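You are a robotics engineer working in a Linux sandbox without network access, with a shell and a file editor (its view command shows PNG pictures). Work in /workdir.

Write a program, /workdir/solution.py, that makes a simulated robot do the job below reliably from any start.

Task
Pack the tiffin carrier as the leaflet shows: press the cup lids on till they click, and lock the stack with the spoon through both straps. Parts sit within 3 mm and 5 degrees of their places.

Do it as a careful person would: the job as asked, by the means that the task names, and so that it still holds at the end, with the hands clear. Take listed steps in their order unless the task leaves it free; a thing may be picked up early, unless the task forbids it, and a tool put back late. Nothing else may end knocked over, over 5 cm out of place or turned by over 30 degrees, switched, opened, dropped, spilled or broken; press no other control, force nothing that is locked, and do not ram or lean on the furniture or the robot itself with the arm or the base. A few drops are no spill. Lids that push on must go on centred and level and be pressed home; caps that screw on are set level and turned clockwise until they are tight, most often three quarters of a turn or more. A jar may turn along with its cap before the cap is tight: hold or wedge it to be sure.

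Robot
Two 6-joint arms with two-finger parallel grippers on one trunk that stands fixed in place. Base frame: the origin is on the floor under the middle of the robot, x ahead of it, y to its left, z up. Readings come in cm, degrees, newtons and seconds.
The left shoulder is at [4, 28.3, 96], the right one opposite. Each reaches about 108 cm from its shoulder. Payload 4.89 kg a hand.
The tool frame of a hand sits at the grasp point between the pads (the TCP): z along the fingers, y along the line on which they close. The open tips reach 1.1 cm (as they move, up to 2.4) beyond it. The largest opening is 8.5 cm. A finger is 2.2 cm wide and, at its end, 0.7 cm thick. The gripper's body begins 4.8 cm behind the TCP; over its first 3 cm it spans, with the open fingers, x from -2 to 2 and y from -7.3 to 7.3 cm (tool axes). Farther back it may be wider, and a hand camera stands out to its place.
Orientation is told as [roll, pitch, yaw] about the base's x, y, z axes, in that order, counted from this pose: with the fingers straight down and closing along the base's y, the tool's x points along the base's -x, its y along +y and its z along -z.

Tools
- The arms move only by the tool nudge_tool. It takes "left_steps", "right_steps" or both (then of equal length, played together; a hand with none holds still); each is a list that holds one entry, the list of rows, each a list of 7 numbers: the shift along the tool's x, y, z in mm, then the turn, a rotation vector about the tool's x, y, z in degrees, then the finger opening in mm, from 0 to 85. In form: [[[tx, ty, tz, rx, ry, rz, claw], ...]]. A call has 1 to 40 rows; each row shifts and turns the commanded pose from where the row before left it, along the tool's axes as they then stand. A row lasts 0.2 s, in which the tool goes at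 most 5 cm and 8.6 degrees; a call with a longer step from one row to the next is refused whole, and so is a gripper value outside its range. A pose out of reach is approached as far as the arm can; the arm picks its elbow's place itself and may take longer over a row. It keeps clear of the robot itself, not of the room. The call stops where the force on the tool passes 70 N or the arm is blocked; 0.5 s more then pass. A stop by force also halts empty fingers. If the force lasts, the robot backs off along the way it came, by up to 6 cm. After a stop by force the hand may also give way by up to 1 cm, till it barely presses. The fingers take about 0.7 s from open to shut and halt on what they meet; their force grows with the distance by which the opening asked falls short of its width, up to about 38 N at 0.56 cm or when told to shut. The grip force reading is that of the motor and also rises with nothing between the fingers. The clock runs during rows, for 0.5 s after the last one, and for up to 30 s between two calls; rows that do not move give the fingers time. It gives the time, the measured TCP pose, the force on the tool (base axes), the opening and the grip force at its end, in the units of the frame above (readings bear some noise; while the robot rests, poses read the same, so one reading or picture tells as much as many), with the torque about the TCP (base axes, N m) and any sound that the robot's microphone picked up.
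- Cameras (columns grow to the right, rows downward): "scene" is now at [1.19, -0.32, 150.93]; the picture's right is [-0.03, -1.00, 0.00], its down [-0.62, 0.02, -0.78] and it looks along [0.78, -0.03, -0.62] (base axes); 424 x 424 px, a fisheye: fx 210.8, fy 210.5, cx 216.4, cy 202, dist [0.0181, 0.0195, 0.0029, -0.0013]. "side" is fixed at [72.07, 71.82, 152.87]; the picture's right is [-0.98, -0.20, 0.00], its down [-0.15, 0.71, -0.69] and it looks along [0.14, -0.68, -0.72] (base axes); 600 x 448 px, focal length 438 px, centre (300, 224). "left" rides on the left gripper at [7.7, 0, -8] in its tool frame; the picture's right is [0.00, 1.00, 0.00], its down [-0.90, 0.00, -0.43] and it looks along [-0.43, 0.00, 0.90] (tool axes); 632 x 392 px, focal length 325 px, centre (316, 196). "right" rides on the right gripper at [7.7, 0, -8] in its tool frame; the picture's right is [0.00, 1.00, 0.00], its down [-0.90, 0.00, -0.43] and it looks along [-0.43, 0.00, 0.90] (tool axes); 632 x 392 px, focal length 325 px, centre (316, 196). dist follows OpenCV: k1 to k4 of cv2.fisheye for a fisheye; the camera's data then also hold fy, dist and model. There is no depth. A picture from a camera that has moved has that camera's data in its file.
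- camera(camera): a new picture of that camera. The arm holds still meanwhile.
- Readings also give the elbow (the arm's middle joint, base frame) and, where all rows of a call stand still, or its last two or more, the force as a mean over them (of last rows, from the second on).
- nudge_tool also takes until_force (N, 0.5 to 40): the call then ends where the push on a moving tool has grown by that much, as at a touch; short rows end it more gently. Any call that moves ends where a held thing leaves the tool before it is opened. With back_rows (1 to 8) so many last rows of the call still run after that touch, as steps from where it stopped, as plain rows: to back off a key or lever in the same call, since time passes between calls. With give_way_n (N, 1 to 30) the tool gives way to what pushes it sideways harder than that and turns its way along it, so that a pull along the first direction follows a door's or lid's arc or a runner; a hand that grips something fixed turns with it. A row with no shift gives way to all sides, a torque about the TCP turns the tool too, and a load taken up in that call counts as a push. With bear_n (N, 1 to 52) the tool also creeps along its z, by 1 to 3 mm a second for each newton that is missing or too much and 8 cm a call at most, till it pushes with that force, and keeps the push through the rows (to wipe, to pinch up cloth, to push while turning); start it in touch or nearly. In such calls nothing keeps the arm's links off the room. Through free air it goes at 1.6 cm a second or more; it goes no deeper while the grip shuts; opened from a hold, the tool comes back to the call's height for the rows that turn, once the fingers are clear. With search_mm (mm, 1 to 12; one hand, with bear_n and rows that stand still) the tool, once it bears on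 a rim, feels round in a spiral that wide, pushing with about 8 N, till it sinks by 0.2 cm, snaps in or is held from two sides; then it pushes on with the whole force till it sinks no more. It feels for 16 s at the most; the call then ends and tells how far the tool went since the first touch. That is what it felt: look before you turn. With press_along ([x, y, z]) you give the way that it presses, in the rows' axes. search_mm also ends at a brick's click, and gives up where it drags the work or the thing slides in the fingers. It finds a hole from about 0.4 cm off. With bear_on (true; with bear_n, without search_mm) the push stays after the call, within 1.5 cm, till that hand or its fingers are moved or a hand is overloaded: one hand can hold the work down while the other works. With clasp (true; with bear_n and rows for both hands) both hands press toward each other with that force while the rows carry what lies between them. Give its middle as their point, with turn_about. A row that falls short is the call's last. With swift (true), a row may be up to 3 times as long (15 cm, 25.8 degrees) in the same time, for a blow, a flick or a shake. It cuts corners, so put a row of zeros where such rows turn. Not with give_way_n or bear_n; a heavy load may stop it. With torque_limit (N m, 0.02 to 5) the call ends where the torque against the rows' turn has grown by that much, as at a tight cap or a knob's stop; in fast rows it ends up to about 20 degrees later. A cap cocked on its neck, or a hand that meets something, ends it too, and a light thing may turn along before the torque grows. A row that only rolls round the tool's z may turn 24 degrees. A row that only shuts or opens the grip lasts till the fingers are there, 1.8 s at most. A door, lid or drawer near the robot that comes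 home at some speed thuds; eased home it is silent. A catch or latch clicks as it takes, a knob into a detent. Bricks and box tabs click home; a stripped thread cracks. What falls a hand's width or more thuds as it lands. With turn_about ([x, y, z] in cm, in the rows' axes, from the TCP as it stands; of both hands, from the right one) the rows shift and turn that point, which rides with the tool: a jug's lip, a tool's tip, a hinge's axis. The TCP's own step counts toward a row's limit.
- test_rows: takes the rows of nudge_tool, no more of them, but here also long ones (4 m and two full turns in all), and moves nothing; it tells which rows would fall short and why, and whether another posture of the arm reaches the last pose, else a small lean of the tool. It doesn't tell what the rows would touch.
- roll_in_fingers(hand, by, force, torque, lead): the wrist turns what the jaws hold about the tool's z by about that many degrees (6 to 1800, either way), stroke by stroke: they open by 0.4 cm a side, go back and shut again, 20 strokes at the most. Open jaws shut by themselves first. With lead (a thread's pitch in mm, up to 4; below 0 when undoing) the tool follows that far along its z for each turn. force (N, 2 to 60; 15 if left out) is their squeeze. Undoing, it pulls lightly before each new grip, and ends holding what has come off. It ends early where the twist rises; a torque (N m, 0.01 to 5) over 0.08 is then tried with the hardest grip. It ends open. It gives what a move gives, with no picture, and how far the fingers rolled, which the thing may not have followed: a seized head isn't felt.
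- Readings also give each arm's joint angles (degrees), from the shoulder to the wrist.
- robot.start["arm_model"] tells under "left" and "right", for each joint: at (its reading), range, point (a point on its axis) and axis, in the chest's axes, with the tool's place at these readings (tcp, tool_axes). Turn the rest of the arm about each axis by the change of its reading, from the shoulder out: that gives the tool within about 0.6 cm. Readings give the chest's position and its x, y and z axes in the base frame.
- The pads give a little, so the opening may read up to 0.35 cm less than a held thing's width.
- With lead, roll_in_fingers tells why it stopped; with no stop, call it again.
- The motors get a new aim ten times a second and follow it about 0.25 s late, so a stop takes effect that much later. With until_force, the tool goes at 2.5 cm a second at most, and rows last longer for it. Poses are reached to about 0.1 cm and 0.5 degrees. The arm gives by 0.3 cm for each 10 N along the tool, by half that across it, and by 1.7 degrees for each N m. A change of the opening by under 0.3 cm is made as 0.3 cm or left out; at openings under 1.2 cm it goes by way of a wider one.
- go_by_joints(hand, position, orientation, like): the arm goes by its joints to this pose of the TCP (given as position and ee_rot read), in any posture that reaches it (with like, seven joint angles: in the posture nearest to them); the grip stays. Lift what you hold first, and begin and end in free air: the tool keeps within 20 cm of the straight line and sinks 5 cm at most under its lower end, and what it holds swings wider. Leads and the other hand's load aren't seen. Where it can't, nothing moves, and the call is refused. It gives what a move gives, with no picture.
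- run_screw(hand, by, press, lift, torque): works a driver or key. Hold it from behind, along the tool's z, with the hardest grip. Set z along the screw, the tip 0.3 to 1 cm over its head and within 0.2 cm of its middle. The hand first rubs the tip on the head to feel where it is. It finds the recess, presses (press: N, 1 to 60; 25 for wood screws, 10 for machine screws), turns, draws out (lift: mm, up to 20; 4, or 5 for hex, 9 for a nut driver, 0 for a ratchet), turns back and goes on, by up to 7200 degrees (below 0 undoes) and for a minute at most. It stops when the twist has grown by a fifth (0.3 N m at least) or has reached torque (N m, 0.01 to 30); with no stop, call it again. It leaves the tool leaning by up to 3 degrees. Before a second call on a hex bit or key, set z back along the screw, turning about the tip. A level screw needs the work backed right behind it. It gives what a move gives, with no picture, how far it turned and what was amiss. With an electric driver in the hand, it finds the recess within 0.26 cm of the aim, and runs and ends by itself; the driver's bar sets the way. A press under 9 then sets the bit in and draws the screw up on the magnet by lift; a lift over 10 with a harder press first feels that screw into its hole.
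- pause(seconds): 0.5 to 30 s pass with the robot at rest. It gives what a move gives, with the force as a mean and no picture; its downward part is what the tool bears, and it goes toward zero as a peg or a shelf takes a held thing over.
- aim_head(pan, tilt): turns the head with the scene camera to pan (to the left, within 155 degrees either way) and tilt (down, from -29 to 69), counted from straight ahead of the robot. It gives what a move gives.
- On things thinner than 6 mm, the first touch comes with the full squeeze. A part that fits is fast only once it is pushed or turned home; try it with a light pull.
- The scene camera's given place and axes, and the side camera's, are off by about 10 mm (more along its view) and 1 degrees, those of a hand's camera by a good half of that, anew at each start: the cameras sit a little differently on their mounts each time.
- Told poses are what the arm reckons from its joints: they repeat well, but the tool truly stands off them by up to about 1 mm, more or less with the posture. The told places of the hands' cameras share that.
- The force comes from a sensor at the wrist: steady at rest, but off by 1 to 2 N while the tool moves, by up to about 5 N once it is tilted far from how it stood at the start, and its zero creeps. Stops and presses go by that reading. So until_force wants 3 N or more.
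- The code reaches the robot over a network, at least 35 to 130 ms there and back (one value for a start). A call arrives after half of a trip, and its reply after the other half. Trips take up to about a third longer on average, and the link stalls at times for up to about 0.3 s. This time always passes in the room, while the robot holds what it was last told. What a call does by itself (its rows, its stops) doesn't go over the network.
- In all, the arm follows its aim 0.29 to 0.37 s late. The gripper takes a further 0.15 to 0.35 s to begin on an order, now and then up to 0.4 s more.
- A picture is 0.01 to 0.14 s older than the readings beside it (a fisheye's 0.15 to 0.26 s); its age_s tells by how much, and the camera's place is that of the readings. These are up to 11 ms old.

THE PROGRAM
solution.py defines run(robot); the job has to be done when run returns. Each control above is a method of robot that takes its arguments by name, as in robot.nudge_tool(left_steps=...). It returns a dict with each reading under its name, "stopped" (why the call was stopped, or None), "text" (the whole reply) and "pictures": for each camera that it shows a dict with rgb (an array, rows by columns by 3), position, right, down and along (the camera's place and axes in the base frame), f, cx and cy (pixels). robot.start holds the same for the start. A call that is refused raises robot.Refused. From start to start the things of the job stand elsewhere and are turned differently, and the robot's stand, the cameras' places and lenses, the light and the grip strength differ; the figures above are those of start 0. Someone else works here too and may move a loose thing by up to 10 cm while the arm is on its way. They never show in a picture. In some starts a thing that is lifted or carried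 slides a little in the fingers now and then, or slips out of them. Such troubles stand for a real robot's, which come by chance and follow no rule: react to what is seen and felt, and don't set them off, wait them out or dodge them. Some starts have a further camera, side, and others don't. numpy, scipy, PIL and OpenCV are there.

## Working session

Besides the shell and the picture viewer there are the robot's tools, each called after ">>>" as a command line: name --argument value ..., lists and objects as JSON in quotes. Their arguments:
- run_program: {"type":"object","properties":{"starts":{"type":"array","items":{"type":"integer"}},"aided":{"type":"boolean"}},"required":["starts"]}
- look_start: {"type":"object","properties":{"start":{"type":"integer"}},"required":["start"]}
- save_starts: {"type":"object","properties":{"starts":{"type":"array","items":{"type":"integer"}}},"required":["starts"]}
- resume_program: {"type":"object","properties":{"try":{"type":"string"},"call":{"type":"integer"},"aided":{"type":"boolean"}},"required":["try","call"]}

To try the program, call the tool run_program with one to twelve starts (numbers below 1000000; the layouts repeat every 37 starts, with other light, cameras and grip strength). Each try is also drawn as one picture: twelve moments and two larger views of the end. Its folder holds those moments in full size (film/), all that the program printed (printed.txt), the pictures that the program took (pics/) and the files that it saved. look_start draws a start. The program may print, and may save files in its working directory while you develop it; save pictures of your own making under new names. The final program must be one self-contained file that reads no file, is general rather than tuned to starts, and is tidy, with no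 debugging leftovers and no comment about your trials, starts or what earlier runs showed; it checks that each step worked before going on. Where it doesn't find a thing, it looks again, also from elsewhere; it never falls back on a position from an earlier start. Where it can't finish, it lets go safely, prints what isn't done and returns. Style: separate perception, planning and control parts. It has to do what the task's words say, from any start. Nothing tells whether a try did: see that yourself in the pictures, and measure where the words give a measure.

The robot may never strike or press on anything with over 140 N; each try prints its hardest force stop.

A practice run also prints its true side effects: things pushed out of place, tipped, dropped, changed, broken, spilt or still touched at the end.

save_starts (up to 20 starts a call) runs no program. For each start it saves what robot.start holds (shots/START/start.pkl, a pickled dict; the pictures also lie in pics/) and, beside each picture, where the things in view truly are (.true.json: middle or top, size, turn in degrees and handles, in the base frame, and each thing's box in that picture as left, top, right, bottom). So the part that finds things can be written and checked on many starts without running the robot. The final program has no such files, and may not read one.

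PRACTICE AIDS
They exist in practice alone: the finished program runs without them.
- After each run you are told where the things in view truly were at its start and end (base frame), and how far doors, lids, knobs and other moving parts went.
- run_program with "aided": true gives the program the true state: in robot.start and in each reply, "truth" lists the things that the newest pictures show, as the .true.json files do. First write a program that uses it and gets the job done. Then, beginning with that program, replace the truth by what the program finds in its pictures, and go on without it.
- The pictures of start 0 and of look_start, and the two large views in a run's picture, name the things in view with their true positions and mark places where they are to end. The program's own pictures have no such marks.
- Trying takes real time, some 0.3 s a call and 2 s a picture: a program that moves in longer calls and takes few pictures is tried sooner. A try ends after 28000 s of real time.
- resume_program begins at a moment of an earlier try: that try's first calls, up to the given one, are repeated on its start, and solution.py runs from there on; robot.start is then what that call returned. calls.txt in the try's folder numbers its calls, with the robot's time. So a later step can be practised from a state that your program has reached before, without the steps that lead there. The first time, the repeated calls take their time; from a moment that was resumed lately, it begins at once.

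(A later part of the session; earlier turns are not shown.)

```bash
cd /workdir; sed -n 330,569p src/p6_job.py
```

```text
        for arm in self.arms.values():
            arm.withdraw()
            if arm.held:
                spots, place = free_spots(self.scene, arm.held, self.origin), place_of(self.origin)
                if tilt_of(self.origin) < 1 and place[2] < TABLE_HEIGHT + 3 and not self.scene.in_stack(place):
                    spots.insert(0, self.origin)
                self.set_down(arm, spots)
                self.doubtful.append(self.scene.loose[-1].place)

    def try_shift(self, part, spots):
        """Stand a part level on the first of these spots that it can be taken to. Tells whether there is one."""
        for number, spot in enumerate(spots):
            plan = plan_transfer(self.scene, self.ready, part, spot, alongs=GRIPS[part.shape].alongs)
            if plan:
                self.set_down(self.grasp(part, plan), spots[number:])
                return True
        return False

    def shift(self, part, spots):
        """Take a part to one of these spots. If it is hemmed in, take a neighbour away and look for it anew."""
        scene = self.scene
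        if self.try_shift(part, spots):
            return
        for other in scene.neighbours(part):
            away = shifted(other.pose, 10 * unit((other.place - part.place) * (X + Y)))
            if self.try_shift(other, free_spots(scene, other, away)):
                break
        scene.remove(part)
        self.origin, scene.felt = part.pose, []
        raise Setback(f"the hands couldn't get at the {part.shape.name}")

    def stand_up(self, part):
        """Turn a fallen part toward upright and leave it to be found anew; or take it to where there is room."""
        plan = plan_righting(self.scene, self.ready, part)
        if plan is None:
            if part.shape.kind is DUMPLING:  # it can be shifted by any side
                part.shape = DUMPLING
            return self.shift(part, free_spots(self.scene, part, self.scene.table))
        transfer, target = plan
        self.origin = self.put(self.grasp(part, transfer), target).pose

    def clear_stack(self):
        """Take out what has dropped into the stack, unless it lies about where it belongs."""
        scene = self.scene
        for part in [part for part in scene.loose if scene.in_stack(part.place)]:
            if part.shape not in (SPOON, *FALLEN) and not scene.adopt(part):
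                self.shift(part, free_spots(scene, part, part.pose))
                raise Setback(f"the {part.shape.name} had dropped into the carrier")

    def fetch(self, step, offset=np.eye(4)):
        """Bring a part for the step to just before its seat, or a pose off it. Gives the arm and that pose."""
        def target():
            return scene.seat_of(step) @ offset @ turned(UP, plan.turn)

        scene = self.scene
        for part in scene.candidates(step):
            plan = plan_transfer(scene, self.ready, part, scene.seat_of(step) @ offset)
            if plan:
                arm = self.grasp(part, plan)
                self.bring(arm, target)
                return arm, target()
        part = scene.candidates(step)[0]
        self.shift(part, free_spots(scene, part, part.pose))
        raise Setback(f"the {part.shape.name} had to be put where it can be gripped")

    def loosen(self, step):
        """Hold a tin that sits badly level over its seat. Lifted right out, it might catch on the straps."""
        scene, tin = self.scene, self.scene.packed[step]
        target = level_pose(place_of(scene.seat_of(step)), yaw_of(tin.pose))
        plan = plan_transfer(scene, self.ready, tin, target, turns=[0])
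        if plan is None:
            raise Setback(f"the hands can't get at the {tin.shape.name}")
        arm = self.grasp(tin, plan)
        arm.way_out = way_to(scene, tin.shape, target, plan.grasp)[1::-1]
        arm.creep([shifted(target, (tin.place[2] + 1 - place_of(target)[2]) * UP) @ plan.grasp], force=9.0)
        arm.look()
        return arm, target

    def thread(self, arm, seat, start, end, enough):
        """Slide the held spoon from `start` to `end` short of its seat; tells how far short it stays.

        Where it butts before it is in far enough, it is drawn back and aimed a little differently.
        """
        def at(short):
            return [threading_pose(seat, arm.held, short, *aim)]

        aim, aims, obstacle = np.zeros(2), [], np.inf
        while True:
            arm.feel(at(start), 4.0, 0.25)
            arm.way_out, free = at(LINED_UP), arm.force
            for short in steps(start, end, 2.6)[1:]:
                if arm.feel(at(short), 3.0, 0.07) or (arm.force - free) @ seat[:3, 0] > 2.5:
                    break
            short = arm.short_of(seat)
            if short < obstacle - 1.2:
                obstacle, aims = short, list(aim + AIMS[1:])
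            if short < enough or not aims:
                return short
            aim, start = aims.pop(0), obstacle + 1.1

    def leave_spoon(self, arm, step):
        """Let go of the spoon where it is in the straps."""
        arm.way_out = way_to(self.scene, arm.held.shape, arm.pose @ arm.held.pose, inverse(arm.held.pose))[1::-1]
        self.scene.packed[step] = replace(arm.let_go(), shape=THREADED_SPOON)

    # ---- the steps

    def set_up_frame(self, step):
        """Stand the frame near its site, well within reach. If there is no room for it, make some."""
        scene, frame = self.scene, self.scene.candidates(step)[0]
        spots = free_spots(scene, frame, scene.site)
        if not spots:
            others = [part for part in scene.loose if part is not frame]
            nearest = min(others, key=lambda part: norm(part.surface - place_of(scene.site)).min())
            return self.shift(nearest, free_spots(scene, nearest, nearest.pose))
        self.shift(frame, spots)
        scene.stack = Part(FRAME, level_pose([*scene.loose.pop().place[:2], TABLE_HEIGHT], yaw_of(scene.site)))
        scene.done.append(step)

    def install(self, step):
        arm, target = self.loosen(step) if step.shape in TINS and step in self.scene.packed else self.fetch(step)
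        self.seat(arm, target)
        self.scene.packed[step] = arm.let_go()

    def close_cup(self, step):
        """Press the lid on. That may shift the cup, so lift it by the lid and set it on its seat again."""
        scene = self.scene
        arm, target = self.fetch(step)
        arm.heard = ""
        self.seat(arm, target)
        if not arm.press_till_snap():
            raise Setback("the lid didn't click")
        scene.done.append(step)
        seat = scene.seat_of(step.cup)
        aside = (place_of(arm.pose @ arm.held.pose) - place_of(seat)) * (X + Y)
        arm.as_taken = inverse(arm.pose) @ shifted(seat, aside)
        arm.held = replace(scene.packed.pop(step.cup), shape=CLOSED_CUP, pose=arm.as_taken)
        arm.creep([shifted(arm.pose, 0.6 * UP)], force=9.0)
        self.seat(arm, seat)
        scene.packed[step.cup] = arm.let_go()

    def start_spoon(self, step):
        """Take the spoon by its stem and thread it till the fingers touch the near strap."""
        arm, target = self.fetch(step, pose(LINED_UP * X))
        arm.creep([target @ inverse(arm.held.pose)])
        arm.look()
        seat = self.scene.seat_of(step)
        if not PAST_TOUCH < self.thread(arm, seat, LINED_UP, PAST_TOUCH - 0.3, THROUGH) < THROUGH + 0.8:
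            jammed = arm.feel(arm.way_out, 3.5, 0.15) and arm.short_of(seat) < LINED_UP / 2
            if not jammed:
                raise Setback("the spoon didn't go into the straps")
        self.leave_spoon(arm, step)

    def finish_spoon(self, step):
        """Take the spoon by its bowl and slide it home. If it sags, its tip has missed the far strap."""
        scene, found, seat = self.scene, self.scene.candidates(step)[0], self.scene.seat_of(step)
        scene.remove(found)
        scene.packed[step] = spoon = replace(found, shape=THREADED_SPOON)
        plan = plan_transfer(scene, self.ready, spoon, seat)
        if plan is None:
            raise Setback("the hands can't get at the spoon")
        arm = self.grasp(spoon, plan)
        along = apply(inverse(spoon.pose), found.place)[0]  # as seen from all round, better than by two looks
        arm.held.pose = arm.held.pose @ pose(along * X)
        try:
            back = THROUGH + 1.5 - arm.short_of(seat)
            if tilt_of(found.pose) > 4 and back > 0:
                arm.feel([shifted(arm.pose, back * found.pose[:3, 0])], 3.5, 0.15)
            self.thread(arm, seat, arm.short_of(seat), 0, PAST_TOUCH)
        finally:
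            scene.packed[step] = spoon
            if arm.held:
                self.leave_spoon(arm, step)

    def lock(self, step):
        def threaded():
            return self.scene.candidates(step)[0].place[2] > TABLE_HEIGHT + 10

        if not threaded():
            self.start_spoon(step)
            self.take_stock()
        if threaded():
            self.finish_spoon(step)

    def is_done(self, step, tries):
        """A part that has been put right several times may be farther off, and so may a cup that is still open."""
        if step not in self.scene.packed:
            return step in self.scene.done
        part = self.scene.packed[step]
        allowed = CLOSE_ENOUGH + 0.15 * tries + 0.5 * (part.shape is CUP)
        return misfit(part, self.scene.seat_of(step)) < allowed

    def complete(self, tier):
        """Work at a group of steps till the pictures show that all of them are done."""
        methods = {FRAME: self.set_up_frame, LID: self.close_cup, SPOON: self.lock}
        tries = dict.fromkeys(tier, 0)
        for _ in range(ATTEMPTS + 3 * len(tier)):
            try:
                self.take_stock()
                step = next((step for step in tier if not self.is_done(step, tries[step])), None)
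                if step is None:
                    return self.scene.finish(tier)
                tries[step] += step in self.scene.packed
                methods.get(step.shape, self.install)(step)
            except Setback as setback:
                print(f"Setback: {setback}.")
                self.doubtful = [self.busy.place]
        raise Unfinished("too many tries have failed")

    def do(self):
        self.survey()
        for tier in TIERS:
            self.complete(tier)

    def leave(self):
        """Put down what is held, at worst straight below the hand, and take both hands clear."""
        for _ in range(3):
            with contextlib.suppress(Setback, Unfinished):
                self.free_hands()
        for arm in self.arms.values():
            with contextlib.suppress(Setback):
                if arm.held:
                    arm.way_out = [arm.pose]
                    arm.feel([shifted(arm.pose, (TABLE_HEIGHT - arm.place[2]) * UP)], 3.5, 0.25)
                    arm.let_go()
                self.route(arm, PARKED[arm.side], WIDE_OPEN)


def run(robot):
    job = Job(robot)
    try:
        job.do()
        print("The carrier is packed and locked.")
    except Exception as trouble:  # whatever it is, the hands are to end empty and clear
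        done = job.scene.done if job.scene else []
        print(f"Stopped: {trouble}. Not done:", ", ".join(step.name for step in STEPS if step not in done))
    if job.scene:
        for step in job.scene.askew:
            print(f"The {step.name} seems to be more than 3 mm or 5 degrees off its place.")
        job.leave()
```

```bash
cd /workdir; cat dev/trace.py; cat dev/mont.py; ls runs/082_start214/pics | grep png | tr '\n' ' ' | head -c 9000
```

```text
# ---- dev only
import time as _t, traceback as _tb, contextlib as _cl, pickle as _pk
np.set_printoptions(precision=2,suppress=True,linewidth=220)
_NAMES={'frame':'tiffin frame','stack':'tiffin frame','spoon':'locking spoon','threaded spoon':'locking spoon','lid':'relish cup lid','cover':'tiffin cover','divider':'tiffin divider','dumpling':'fried dumpling','deep tin':'deep tiffin tin','flatbread tin':'flatbread tin','cup':'relish cup','closed cup':'relish cup','handle':'tiffin handle','rolled dumpling':'fried dumpling','lying cup':'relish cup','upturned cup':'relish cup','upturned lid':'relish cup lid','lying handle':'tiffin handle'}
_SHAPES={v.name:v for v in list(globals().values()) if isinstance(v,Shape)}
_RESUME=None; _RESUMES={}
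class _Rec:
    def __init__(s,robot):
        s._r=robot; s.start=robot.start; s.Refused=robot.Refused; s.log=[('start',{},robot.start)]; s.truth=robot.start.get('truth') or []; s.t0=_t.time(); s.time=0
    def __getattr__(s,n):
        f=getattr(s._r,n)
        def g(**kw):
            r=f(**kw); s.time=r.get('time_s',s.time)
            if r.get('truth') and n=='camera': s.truth=r['truth']
            q=dict(r); q['pictures']={k:{**p,'rgb':None} for k,p in r.get('pictures',{}).items()}
            s.log.append((n,kw,q))
            if r.get('stopped') and 'by as much as was asked' not in r['stopped'] or r.get('heard'): _say('   REPLY',(r.get('stopped') or '')[:130],r.get('heard',''))
            return r
        return g
def _say(*a): print(f'[{len(_R.log)-1}]',*a,flush=True)
def _true(part,truth=None):
    c=[t for t in (truth or _R.truth) if t['name']==_NAMES.get(part.shape.name)]
    if not c: return None
    t=min(c,key=lambda t:norm(np.array(t['centre'])-part.middle)); c=np.array(t['centre'],float); c[2]-=t['size'][2]/2
    if 'spoon' in part.shape.name: c[2]+=.5
    if part.shape is DIVIDER: c=c-1.35*heading(t['yaw']+90)
    return c,t['yaw'],t['tilt']
def _err(part):
    t=_true(part); s=f'{part.shape.name} s{part.score:.2f} tilt {tilt_of(part.pose):.1f}'
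    if t is None or norm(part.place-t[0])>4: return s+f' at {part.place}'
    per=part.shape.period or (180 if part.shape.name=='stack' else 0)
    return s+f'/{t[2]} err {part.place-t[0]}'+(f' yaw {wrapped(yaw_of(part.pose)-t[1],per):.1f}' if per else '')
def _wrap(cls,name,before=None,after=None):
    f=getattr(cls,name,None)
    if f is None: return
    def g(s,*a,**k):
        m=before(s,*a,**k) if before else None
        r=f(s,*a,**k)
        if after: after(s,r,m,*a,**k)
        return r
    setattr(cls,name,g)
def _state(j):
    sc=j.scene; P=lambda p:(p.shape.name,p.pose.tolist(),float(p.score),float(p.redness))
    _S.append((len(_R.log)-1,dict(boards=[b.pose.tolist() for b in sc.boards],loose=[P(p) for p in sc.loose],stack=sc.stack and sc.stack.pose.tolist(),packed={s.name:P(p) for s,p in sc.packed.items()},done=[s.name for s in sc.done],
        arms={k:(a.lens.correction.tolist(),a.lens.told_mount.tolist(),a.bias.tolist(),float(a.claw)) for k,a in j.arms.items()},ready=j.ready,busy=j.busy.side),{k:(a.lens.correction,0) for k,a in j.arms.items()}))
    _pk.dump((_R.log,_S),open('log2.pkl','wb'))
def _restore(j,r,m,robot):
    global _J; _J=j
    d=_RESUME
    if not d: return
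    ST={s.name:s for s in STEPS}; P=lambda t:Part(_SHAPES[t[0]],np.array(t[1]),t[2],t[3])
    j.scene=sc=Scene([Part(b,np.array(T)) for b,T in zip(BOARDS,d['boards'])]); sc.loose=[P(t) for t in d['loose']]; j.origin=sc.table
    sc.done=[ST[n] for n in d['done']]; sc.packed={ST[n]:P(t) for n,t in d['packed'].items()}
    if d['stack']:
        sc.stack=Part(FRAME,np.array(d['stack']))
        for s in sc.done[1:]:
            if s.shape.radius>6: sc.stack.shape=joined('stack',sc.stack.shape,s.shape,s.seat,period=180,rests=[0],doubts=FRAME.doubts,least_score=FRAME.least_score)
    for k,(c,z,b,claw) in d['arms'].items():
        a=j.arms[k]; a.lens.correction,a.bias,a.claw=np.array(c),np.array(b),claw; a.read(robot.start); a.lens.told_mount,a.lens.count=(np.array(z) if z else MOUNT),100
    j.ready,j.busy=d['ready'],j.arms[d['busy']]
_S=[]
def _insp(j,r,m,*a):
    sc=j.scene; t0=_true(sc.stack)
    for st,p in sc.packed.items():
        e=inverse(sc.stack.pose@st.seat)@p.pose; t=_true(p); tr=''
        if t and t0:
            F=level_pose(t0[0],yaw_of(sc.stack.pose)+wrapped(t0[1]-yaw_of(sc.stack.pose),180)); tr=f'true {apply(inverse(F@st.seat),t[0])} {t[2]}'
        _say(f'  SEAT {st.name} s{p.score:.2f} off {place_of(e)} tilt {tilt_of(e):.1f} yaw {wrapped(yaw_of(e),p.shape.period or .001):.1f} misfit {misfit(p,sc.seat_of(st)):.2f}',tr)
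_wrap(Job,'__init__',after=_restore)
_wrap(Job,'survey',after=lambda j,r,m:_RESUME or _say('survey missing',[s.name for s in j.scene.missing()],[round(float(b.score),2) for b in j.scene.boards],'\n   ',{k:step_of(a.lens.correction) for k,a in j.arms.items()},'\n   ',' '.join(f'{p.shape.name}:{p.score:.2f}/{tilt_of(p.pose):.0f}' for p in j.scene.loose)))
_wrap(Job,'grasp',before=lambda j,p,plan:_say(f'PICK {p.shape.name} {p.place} {plan.side} slant {180-tilt_of(plan.grasp):.0f} merit {plan.merit:.2f} t={_t.time()-_R.t0:.0f} sim={_R.time:.0f}'))
_wrap(Job,'follow',after=lambda j,r,m,p,v,*a:_say('   follow',len(v),r,_err(p),_RAW[0]) if len(v)==2 or not r else None)
_fit=fit
def fit(part,views,freedom,*a,**k):
    r=_fit(part,views,freedom,*a,**k)
    if list(freedom[:3])==[1,1,.3]: _say('   stack',len(views),_err(r))
    elif list(freedom[:3])==[2,2,.1] or (part.shape.name!='stack' and len(views)==3 and freedom[2]==2 and k=={} and len(a)==2): _RAW[0]=f'raw s{r.score:.2f} z {r.place[2]:.2f} t {tilt_of(r.pose):.1f}'
    return r
_RAW=['']
_wrap(Job,'find_stack',after=lambda j,r,m:_say('FOUND STACK',_err(j.scene.stack or j.scene.loose[-1])))
_wrap(Arm,'feel',after=lambda a,r,m,c,f,s:s==.07 and _say('   thread hit',r,f'short {a.short_of(_J.scene.seat_of(LOCK)):.2f}',(a.place-place_of(c[0])),'tip',apply(inverse(_J.scene.seat_of(LOCK))@a.pose@a.held.pose,TIP*X)[1:],'F',a.force))
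_complete,_survey=Job.complete,Job.survey
Job.complete=lambda j,t:None if t[-1] in j.scene.done else _complete(j,t)
Job.survey=lambda j:None if j.scene else _survey(j)
_wrap(Arm,'look',before=lambda a:a.held and a.held.pose.copy(),after=lambda a,v,m:a.held and _say('   held',_err(v.held),'moved',step_of(a.held.pose@inverse(m))))
_wrap(Arm,'lower',after=lambda a,r,m,goal,*k:_say(f'   lowered {r:.2f} miss {a.place-place_of(goal)} F {a.force} w {a.width}'))
_roll_of=roll_of
def roll_of(d,views):
    r=_roll_of(d,views); _say('ROLL',r,len(views),_err(d)); return r
_wrap(Job,'inspect',after=_insp)
_wrap(Job,'take_stock',after=lambda j,r,m:(_state(j),_say('  stock')))
_wrap(Job,'look_over',before=lambda j,spot,t:_say('look over',spot,[s.name for s in j.scene.missing()]),after=lambda j,r,m,*a:_say('   now missing',[s.name for s in j.scene.missing()],_err(j.scene.loose[-1]) if j.scene.loose else ''))
_do=Job.do
def _do2(j):
    try: _do(j)
    except (Setback,Unfinished): raise
    except Exception: print(_tb.format_exc()); raise
Job.do=_do2
_run=run
def run(robot):
    global _R,_RESUME
    _R=_Rec(robot); t=robot.start.get('time_s',1e9)
    if _RESUMES and t>0: _RESUME=_RESUMES[min(_RESUMES,key=lambda k:abs(k-t))]
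    with open('out.txt','w') as f, _cl.redirect_stdout(f):
        try: _run(_R)
        except Exception: print(_tb.format_exc())
        _say(f'END t={_t.time()-_R.t0:.0f} cpu={_t.process_time():.0f} sim={_R.time:.0f}')
    _pk.dump((_R.log,_S),open('log2.pkl','wb'))
    print(''.join(l for l in open('out.txt') if l.startswith(('Setback','Stopped','The ','Traceback')))[-600:])
import sys,cv2,numpy as np
# mont.py out scale rot cols files...
out=sys.argv[1]; sc=float(sys.argv[2]); rot=int(sys.argv[3]); cols=int(sys.argv[4])
ims=[]
for f in sys.argv[5:]:
    im=cv2.imread(f)
    if rot: im=im[::-1,::-1]
    im=cv2.resize(im,None,fx=sc,fy=sc,interpolation=cv2.INTER_CUBIC if sc>1 else cv2.INTER_AREA).copy()
    cv2.putText(im,f.split('/')[-1],(4,14),0,0.45,(0,255,255),1)
    ims.append(im)
h=max(i.shape[0] for i in ims); w=max(i.shape[1] for i in ims)
rows=(len(ims)+cols-1)//cols
W=np.zeros((rows*h,cols*w,3),np.uint8)
for k,i in enumerate(ims): W[k//cols*h:k//cols*h+i.shape[0],k%cols*w:k%cols*w+i.shape[1]]=i
cv2.imwrite(out,W)
000_left.png 000_right.png 000_scene.png 000_side.png 005_right.png 007_right.png 010_right.png 012_right.png 015_right.png 017_right.png 021_right.png 023_right.png 031_left.png 033_left.png 036_left.png 038_left.png 041_left.png 043_left.png 047_left.png 049_left.png 057_right.png 060_right.png 067_right.png 080_right.png 083_right.png 085_right.png 091_left.png 094_left.png 1000_left.png 1003_left.png 1005_left.png 1007_left.png 1011_left.png 1013_left.png 1015_left.png 1017_left.png 1019_left.png 1021_left.png 1025_left.png 1027_left.png 1035_left.png 1037_left.png 1039_left.png 103_left.png 1041_left.png 1043_left.png 1045_left.png 1047_left.png 1049_left.png 1053_left.png 1055_left.png 1063_left.png 1066_left.png 1072_left.png 1079_left.png 1089_left.png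 108_left.png 1091_left.png 1093_left.png 1095_left.png 1098_left.png 1100_left.png 1103_left.png 1105_left.png 1107_left.png 1109_left.png 1111_left.png 1113_left.png 1115_left.png 1118_left.png 1120_left.png 1128_left.png 1131_left.png 1136_left.png 1142_left.png 1148_left.png 1154_left.png 1163_left.png 1165_left.png 1167_left.png 1169_left.png 1171_left.png 1174_left.png 1176_left.png 1179_left.png 1181_left.png 1183_left.png 1185_left.png 1187_left.png 1189_left.png 1194_right.png 1197_right.png 1199_right.png 1201_right.png 1203_right.png 1207_right.png 1209_right.png 120_left.png 1211_right.png 1213_right.png 1218_left.png 1220_left.png 1226_left.png 122_left.png 1236_left.png 1238_left.png 1240_left.png 1242_left.png 1245_left.png 1247_left.png 1249_left.png 1251_left.png 1254_left.png 1256_left.png 125_left.png 1265_left.png 1268_left.png 1273_left.png 1279_left.png 1289_left.png 1291_left.png 1293_left.png 1295_left.png 1297_left.png 1300_left.png 1302_left.png 1305_left.png 1307_left.png 1309_left.png 1311_left.png 1313_left.png 1315_left.png 1319_left.png 131_right.png 1321_left.png 1330_left.png 1333_left.png 1338_left.png 133_right.png 1344_left.png 1354_left.png 1356_left.png 1358_left.png 1360_left.png 1362_left.png 1365_left.png 1367_left.png 1370_left.png 1372_left.png 1374_left.png 1376_left.png 1378_left.png 1380_left.png 1384_left.png 1386_left.png 1394_left.png 1398_left.png 1404_left.png 1410_left.png 1417_left.png 1419_left.png 1421_left.png 1423_left.png 1425_left.png 1428_left.png 142_right.png 1430_left.png 1433_left.png 1435_left.png 1437_left.png 1439_left.png 1441_left.png 1443_left.png 1447_left.png 1449_left.png 1457_left.png 1460_left.png 1465_left.png 1470_left.png 1477_left.png 147_right.png 1483_left.png 1489_left.png 1495_left.png 1503_left.png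 1505_left.png 1507_left.png 1509_left.png 1511_left.png 1514_left.png 1516_left.png 1520_left.png 1522_left.png 1524_left.png 1526_left.png 1528_left.png 1530_left.png 1534_left.png 1536_left.png 1544_left.png 1554_left.png 1557_left.png 1559_left.png 1561_left.png 1564_left.png 1566_left.png 1568_left.png 1570_left.png 1573_left.png 1575_left.png 1583_left.png 1586_left.png 1598_left.png 159_right.png 1600_left.png 1602_left.png 1604_left.png 1606_left.png 1613_left.png 1616_left.png 1621_left.png 1626_left.png 162_right.png 1632_left.png 1637_left.png 1644_left.png 1649_left.png 164_right.png 1654_left.png 1660_left.png 168_right.png 170_right.png 179_right.png 184_right.png 195_right.png 198_right.png 200_right.png 204_right.png 206_right.png 214_right.png 219_right.png 229_right.png 231_right.png 235_right.png 238_right.png 240_right.png 249_right.png 253_right.png 268_right.png 270_right.png 273_right.png 276_right.png 278_right.png 287_right.png 291_right.png 306_right.png 308_right.png 310_right.png 314_right.png 316_right.png 324_right.png 329_right.png 343_right.png 346_right.png 348_right.png 353_left.png 355_left.png 363_left.png 368_left.png 378_left.png 380_left.png 382_left.png 388_right.png 390_right.png 398_right.png 401_right.png 408_right.png 414_right.png 424_right.png 426_right.png 429_right.png 432_right.png 434_right.png 436_right.png 438_right.png 440_right.png 445_left.png 447_left.png 449_left.png 451_left.png 453_left.png 459_right.png 461_right.png 469_right.png 472_right.png 485_right.png 487_right.png 489_right.png 492_right.png 495_right.png 498_right.png 500_right.png 503_right.png 506_right.png 509_right.png 514_right.png 516_right.png 518_right.png 520_right.png 522_right.png 524_right.png 526_right.png 528_right.png 530_right.png 532_right.png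 535_right.png 537_right.png 550_right.png 555_right.png 564_right.png 566_right.png 568_right.png 571_right.png 573_right.png 588_right.png 592_right.png 601_right.png 603_right.png 605_right.png 609_right.png 611_right.png 625_right.png 629_right.png 638_right.png 640_right.png 643_right.png 648_left.png 650_left.png 657_left.png 660_left.png 666_left.png 673_left.png 683_left.png 685_left.png 687_left.png 689_left.png 691_left.png 693_left.png 695_left.png 698_left.png 700_left.png 702_left.png 704_left.png 706_left.png 709_left.png 713_left.png 715_left.png 723_left.png 726_left.png 732_left.png 738_left.png 749_left.png 751_left.png 753_left.png 755_left.png 757_left.png 759_left.png 761_left.png 764_left.png 766_left.png 768_left.png 770_left.png 772_left.png 774_left.png 778_left.png 780_left.png 789_left.png 792_left.png 798_left.png 804_left.png 814_left.png 816_left.png 819_left.png 821_left.png 823_left.png 825_left.png 827_left.png 830_left.png 832_left.png 834_left.png 836_left.png 838_left.png 840_left.png 843_left.png 845_left.png 853_left.png 856_left.png 862_left.png 868_left.png 875_left.png 885_left.png 887_left.png 889_left.png 894_right.png 898_right.png 900_right.png 903_right.png 905_right.png 910_left.png 913_left.png 915_left.png 917_left.png 919_left.png 924_right.png 926_right.png 934_right.png 937_right.png 942_right.png 947_right.png 952_right.png 957_right.png 964_right.png 970_right.png 976_right.png 982_right.png 991_right.png 993_right.png 995_right.png 
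```

```bash
cd /workdir/runs/082_start214/pics; python3 /workdir/dev/mont.py /tmp/m1.png 0.62 1 4 343_right.png 346_right.png 348_right.png 378_left.png 380_left.png 382_left.png 388_right.png 390_right.png 398_right.png 401_right.png 408_right.png 414_right.png 424_right.png 426_right.png 459_right.png 461_right.png 469_right.png 472_right.png 485_right.png 487_right.png;  python3 /workdir/dev/mont.py /tmp/m2.png 0.62 1 4 489_right.png 492_right.png 495_right.png 550_right.png 555_right.png 564_right.png 566_right.png 568_right.png 588_right.png 592_right.png 601_right.png 603_right.png 605_right.png 625_right.png 629_right.png 638_right.png 640_right.png 643_right.png 648_left.png 650_left.png
```

```text
(no output)
```

View /tmp/m1.png

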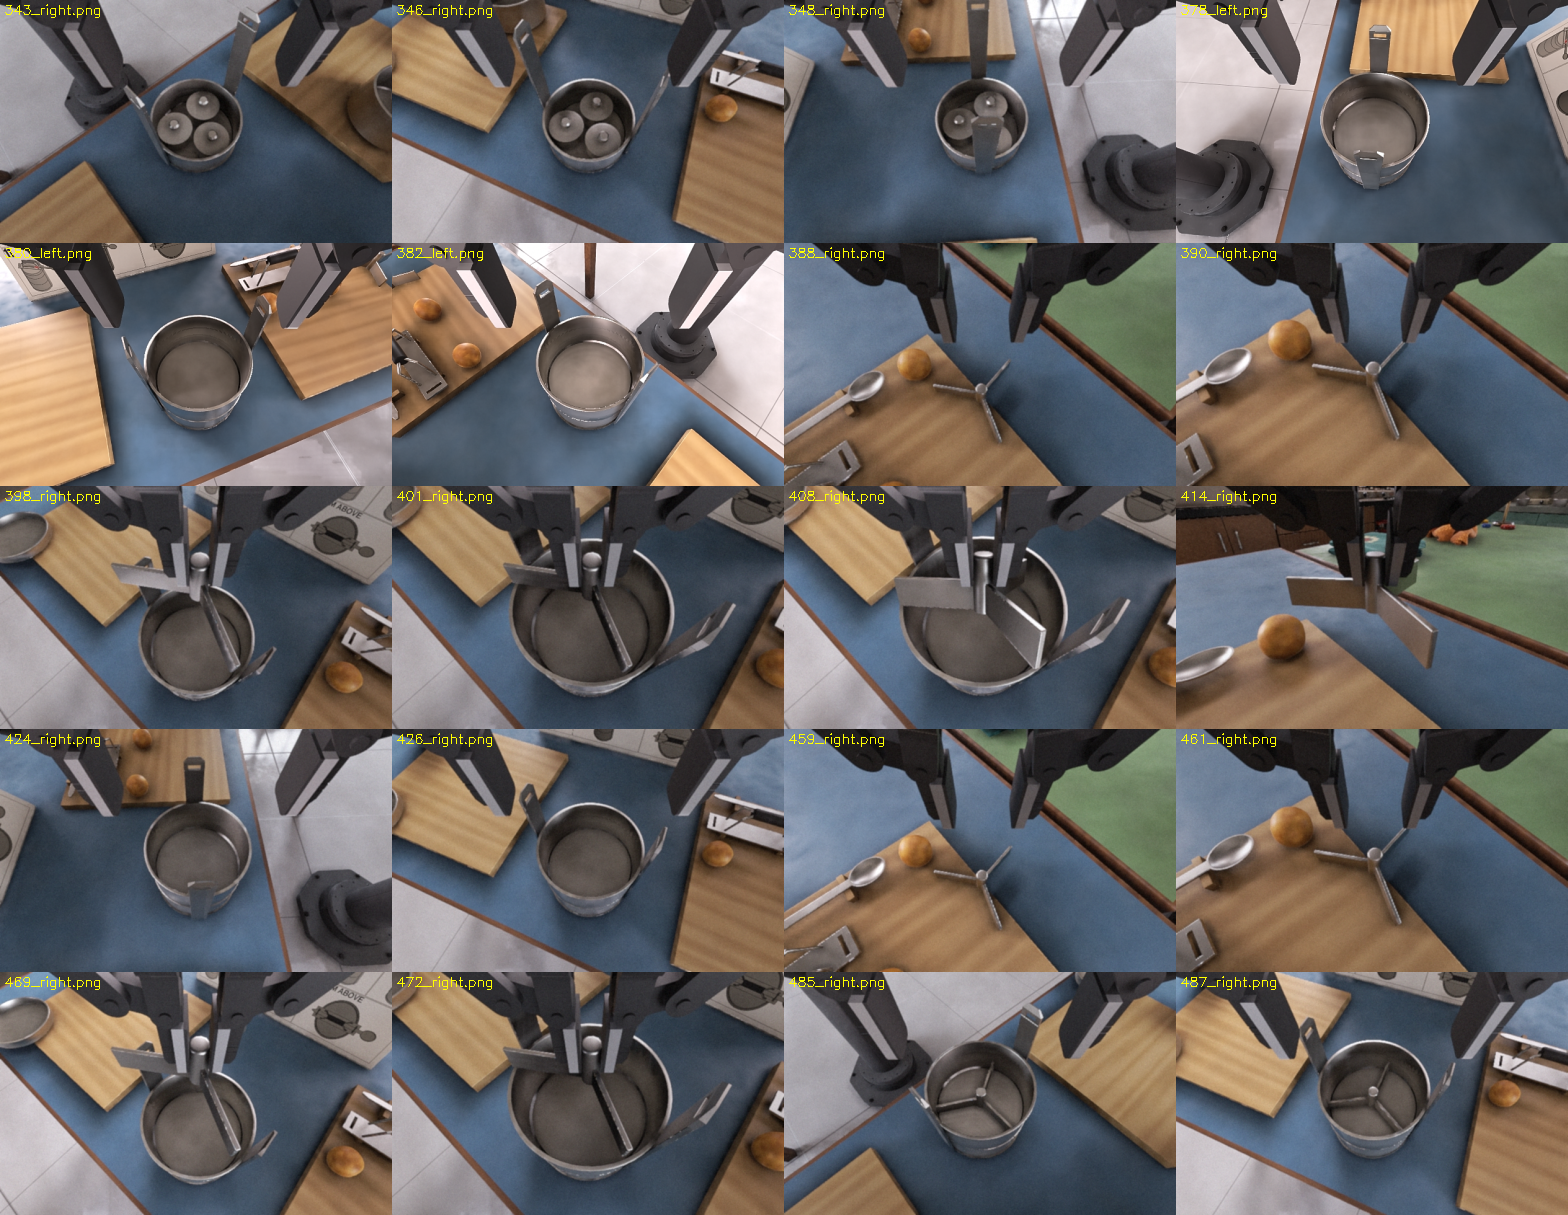

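View /tmp/m2.png

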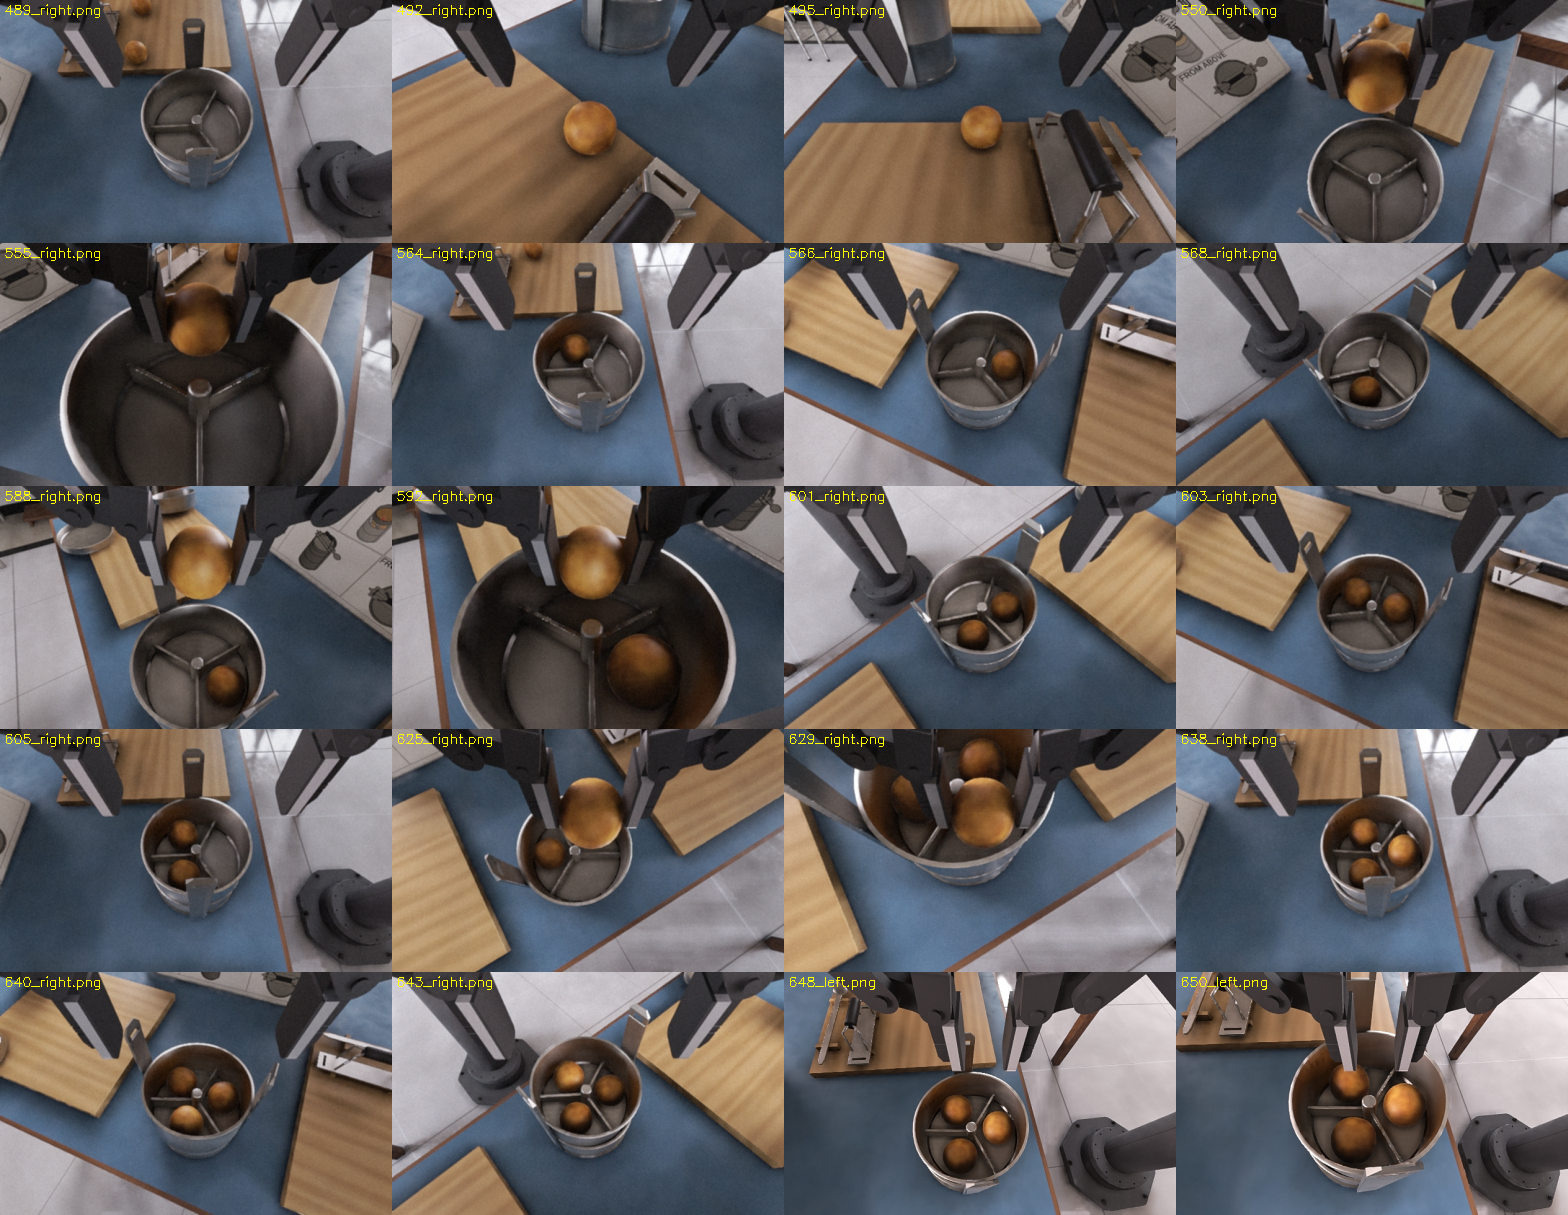

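```bash
cd /workdir/runs/082_start214/pics; python3 - <<'E'
import cv2,numpy as np
def crop(f,cx,cy,r=130,s=1.9):
    im=cv2.imread(f)[::-1,::-1]
    im=cv2.copyMakeBorder(im,r,r,r,r,0)
    c=im[cy:cy+2*r,cx:cx+2*r]
    c=(255*(c/255.)**0.7).astype(np.uint8)
    c=cv2.resize(c,None,fx=s,fy=s,interpolation=cv2.INTER_CUBIC).copy(); cv2.putText(c,f,(4,16),0,.6,(0,255,255),1); return c
a=[crop(f,316,215) for f in ['601_right.png','603_right.png','605_right.png']]
b=[crop(f,316,215) for f in ['643_right.png','640_right.png','638_right.png']]
cv2.imwrite('/tmp/m3.png',np.vstack([np.hstack(a),np.hstack(b)]))
E
python3 /workdir/dev/mont.py /tmp/m4.png 1.2 1 2 609_right.png 611_right.png 625_right.png 629_right.png; sed -n 595,650p ../calls.txt | tr '\n' ';'
```

```text
595 1311.7 s nudge_tool;596 1315.4 s nudge_tool;597 1319.2 s nudge_tool;598 1320.7 s nudge_tool;599 1320.7 s camera;600 1322.0 s nudge_tool;601 1328.9 s nudge_tool;602 1329.0 s camera;603 1330.3 s nudge_tool;604 1331.7 s nudge_tool;605 1335.2 s nudge_tool;606 1337.3 s nudge_tool;607 1339.8 s nudge_tool;608 1339.8 s camera;609 1341.2 s nudge_tool;610 1345.3 s nudge_tool;611 1348.4 s nudge_tool;612 1355.2 s nudge_tool;613 1357.7 s nudge_tool;614 1357.7 s camera;615 1359.0 s nudge_tool;616 1362.9 s nudge_tool;617 1366.5 s nudge_tool;618 1368.3 s nudge_tool;619 1369.4 s nudge_tool;620 1373.0 s nudge_tool;621 1376.9 s nudge_tool;622 1378.9 s nudge_tool;623 1381.4 s nudge_tool;624 1381.4 s camera;625 1385.3 s nudge_tool;626 1385.4 s camera;627 1389.3 s nudge_tool;628 1389.3 s camera;629 1391.3 s nudge_tool;630 1391.4 s camera;631 1394.3 s nudge_tool;632 1394.3 s camera;633 1397.2 s nudge_tool;634 1397.3 s camera;635 1400.2 s nudge_tool;636 1400.2 s camera;637 1401.5 s nudge_tool;638 1404.4 s nudge_tool;639 1404.5 s camera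;640 1406.4 s nudge_tool;641 1406.4 s camera;642 1409.3 s nudge_tool;643 1409.4 s camera;644 1412.3 s nudge_tool;645 1412.3 s camera;646 1415.2 s nudge_tool;647 1415.3 s camera;648 1418.2 s nudge_tool;649 1418.3 s camera;650 1423.3 s nudge_tool;
```

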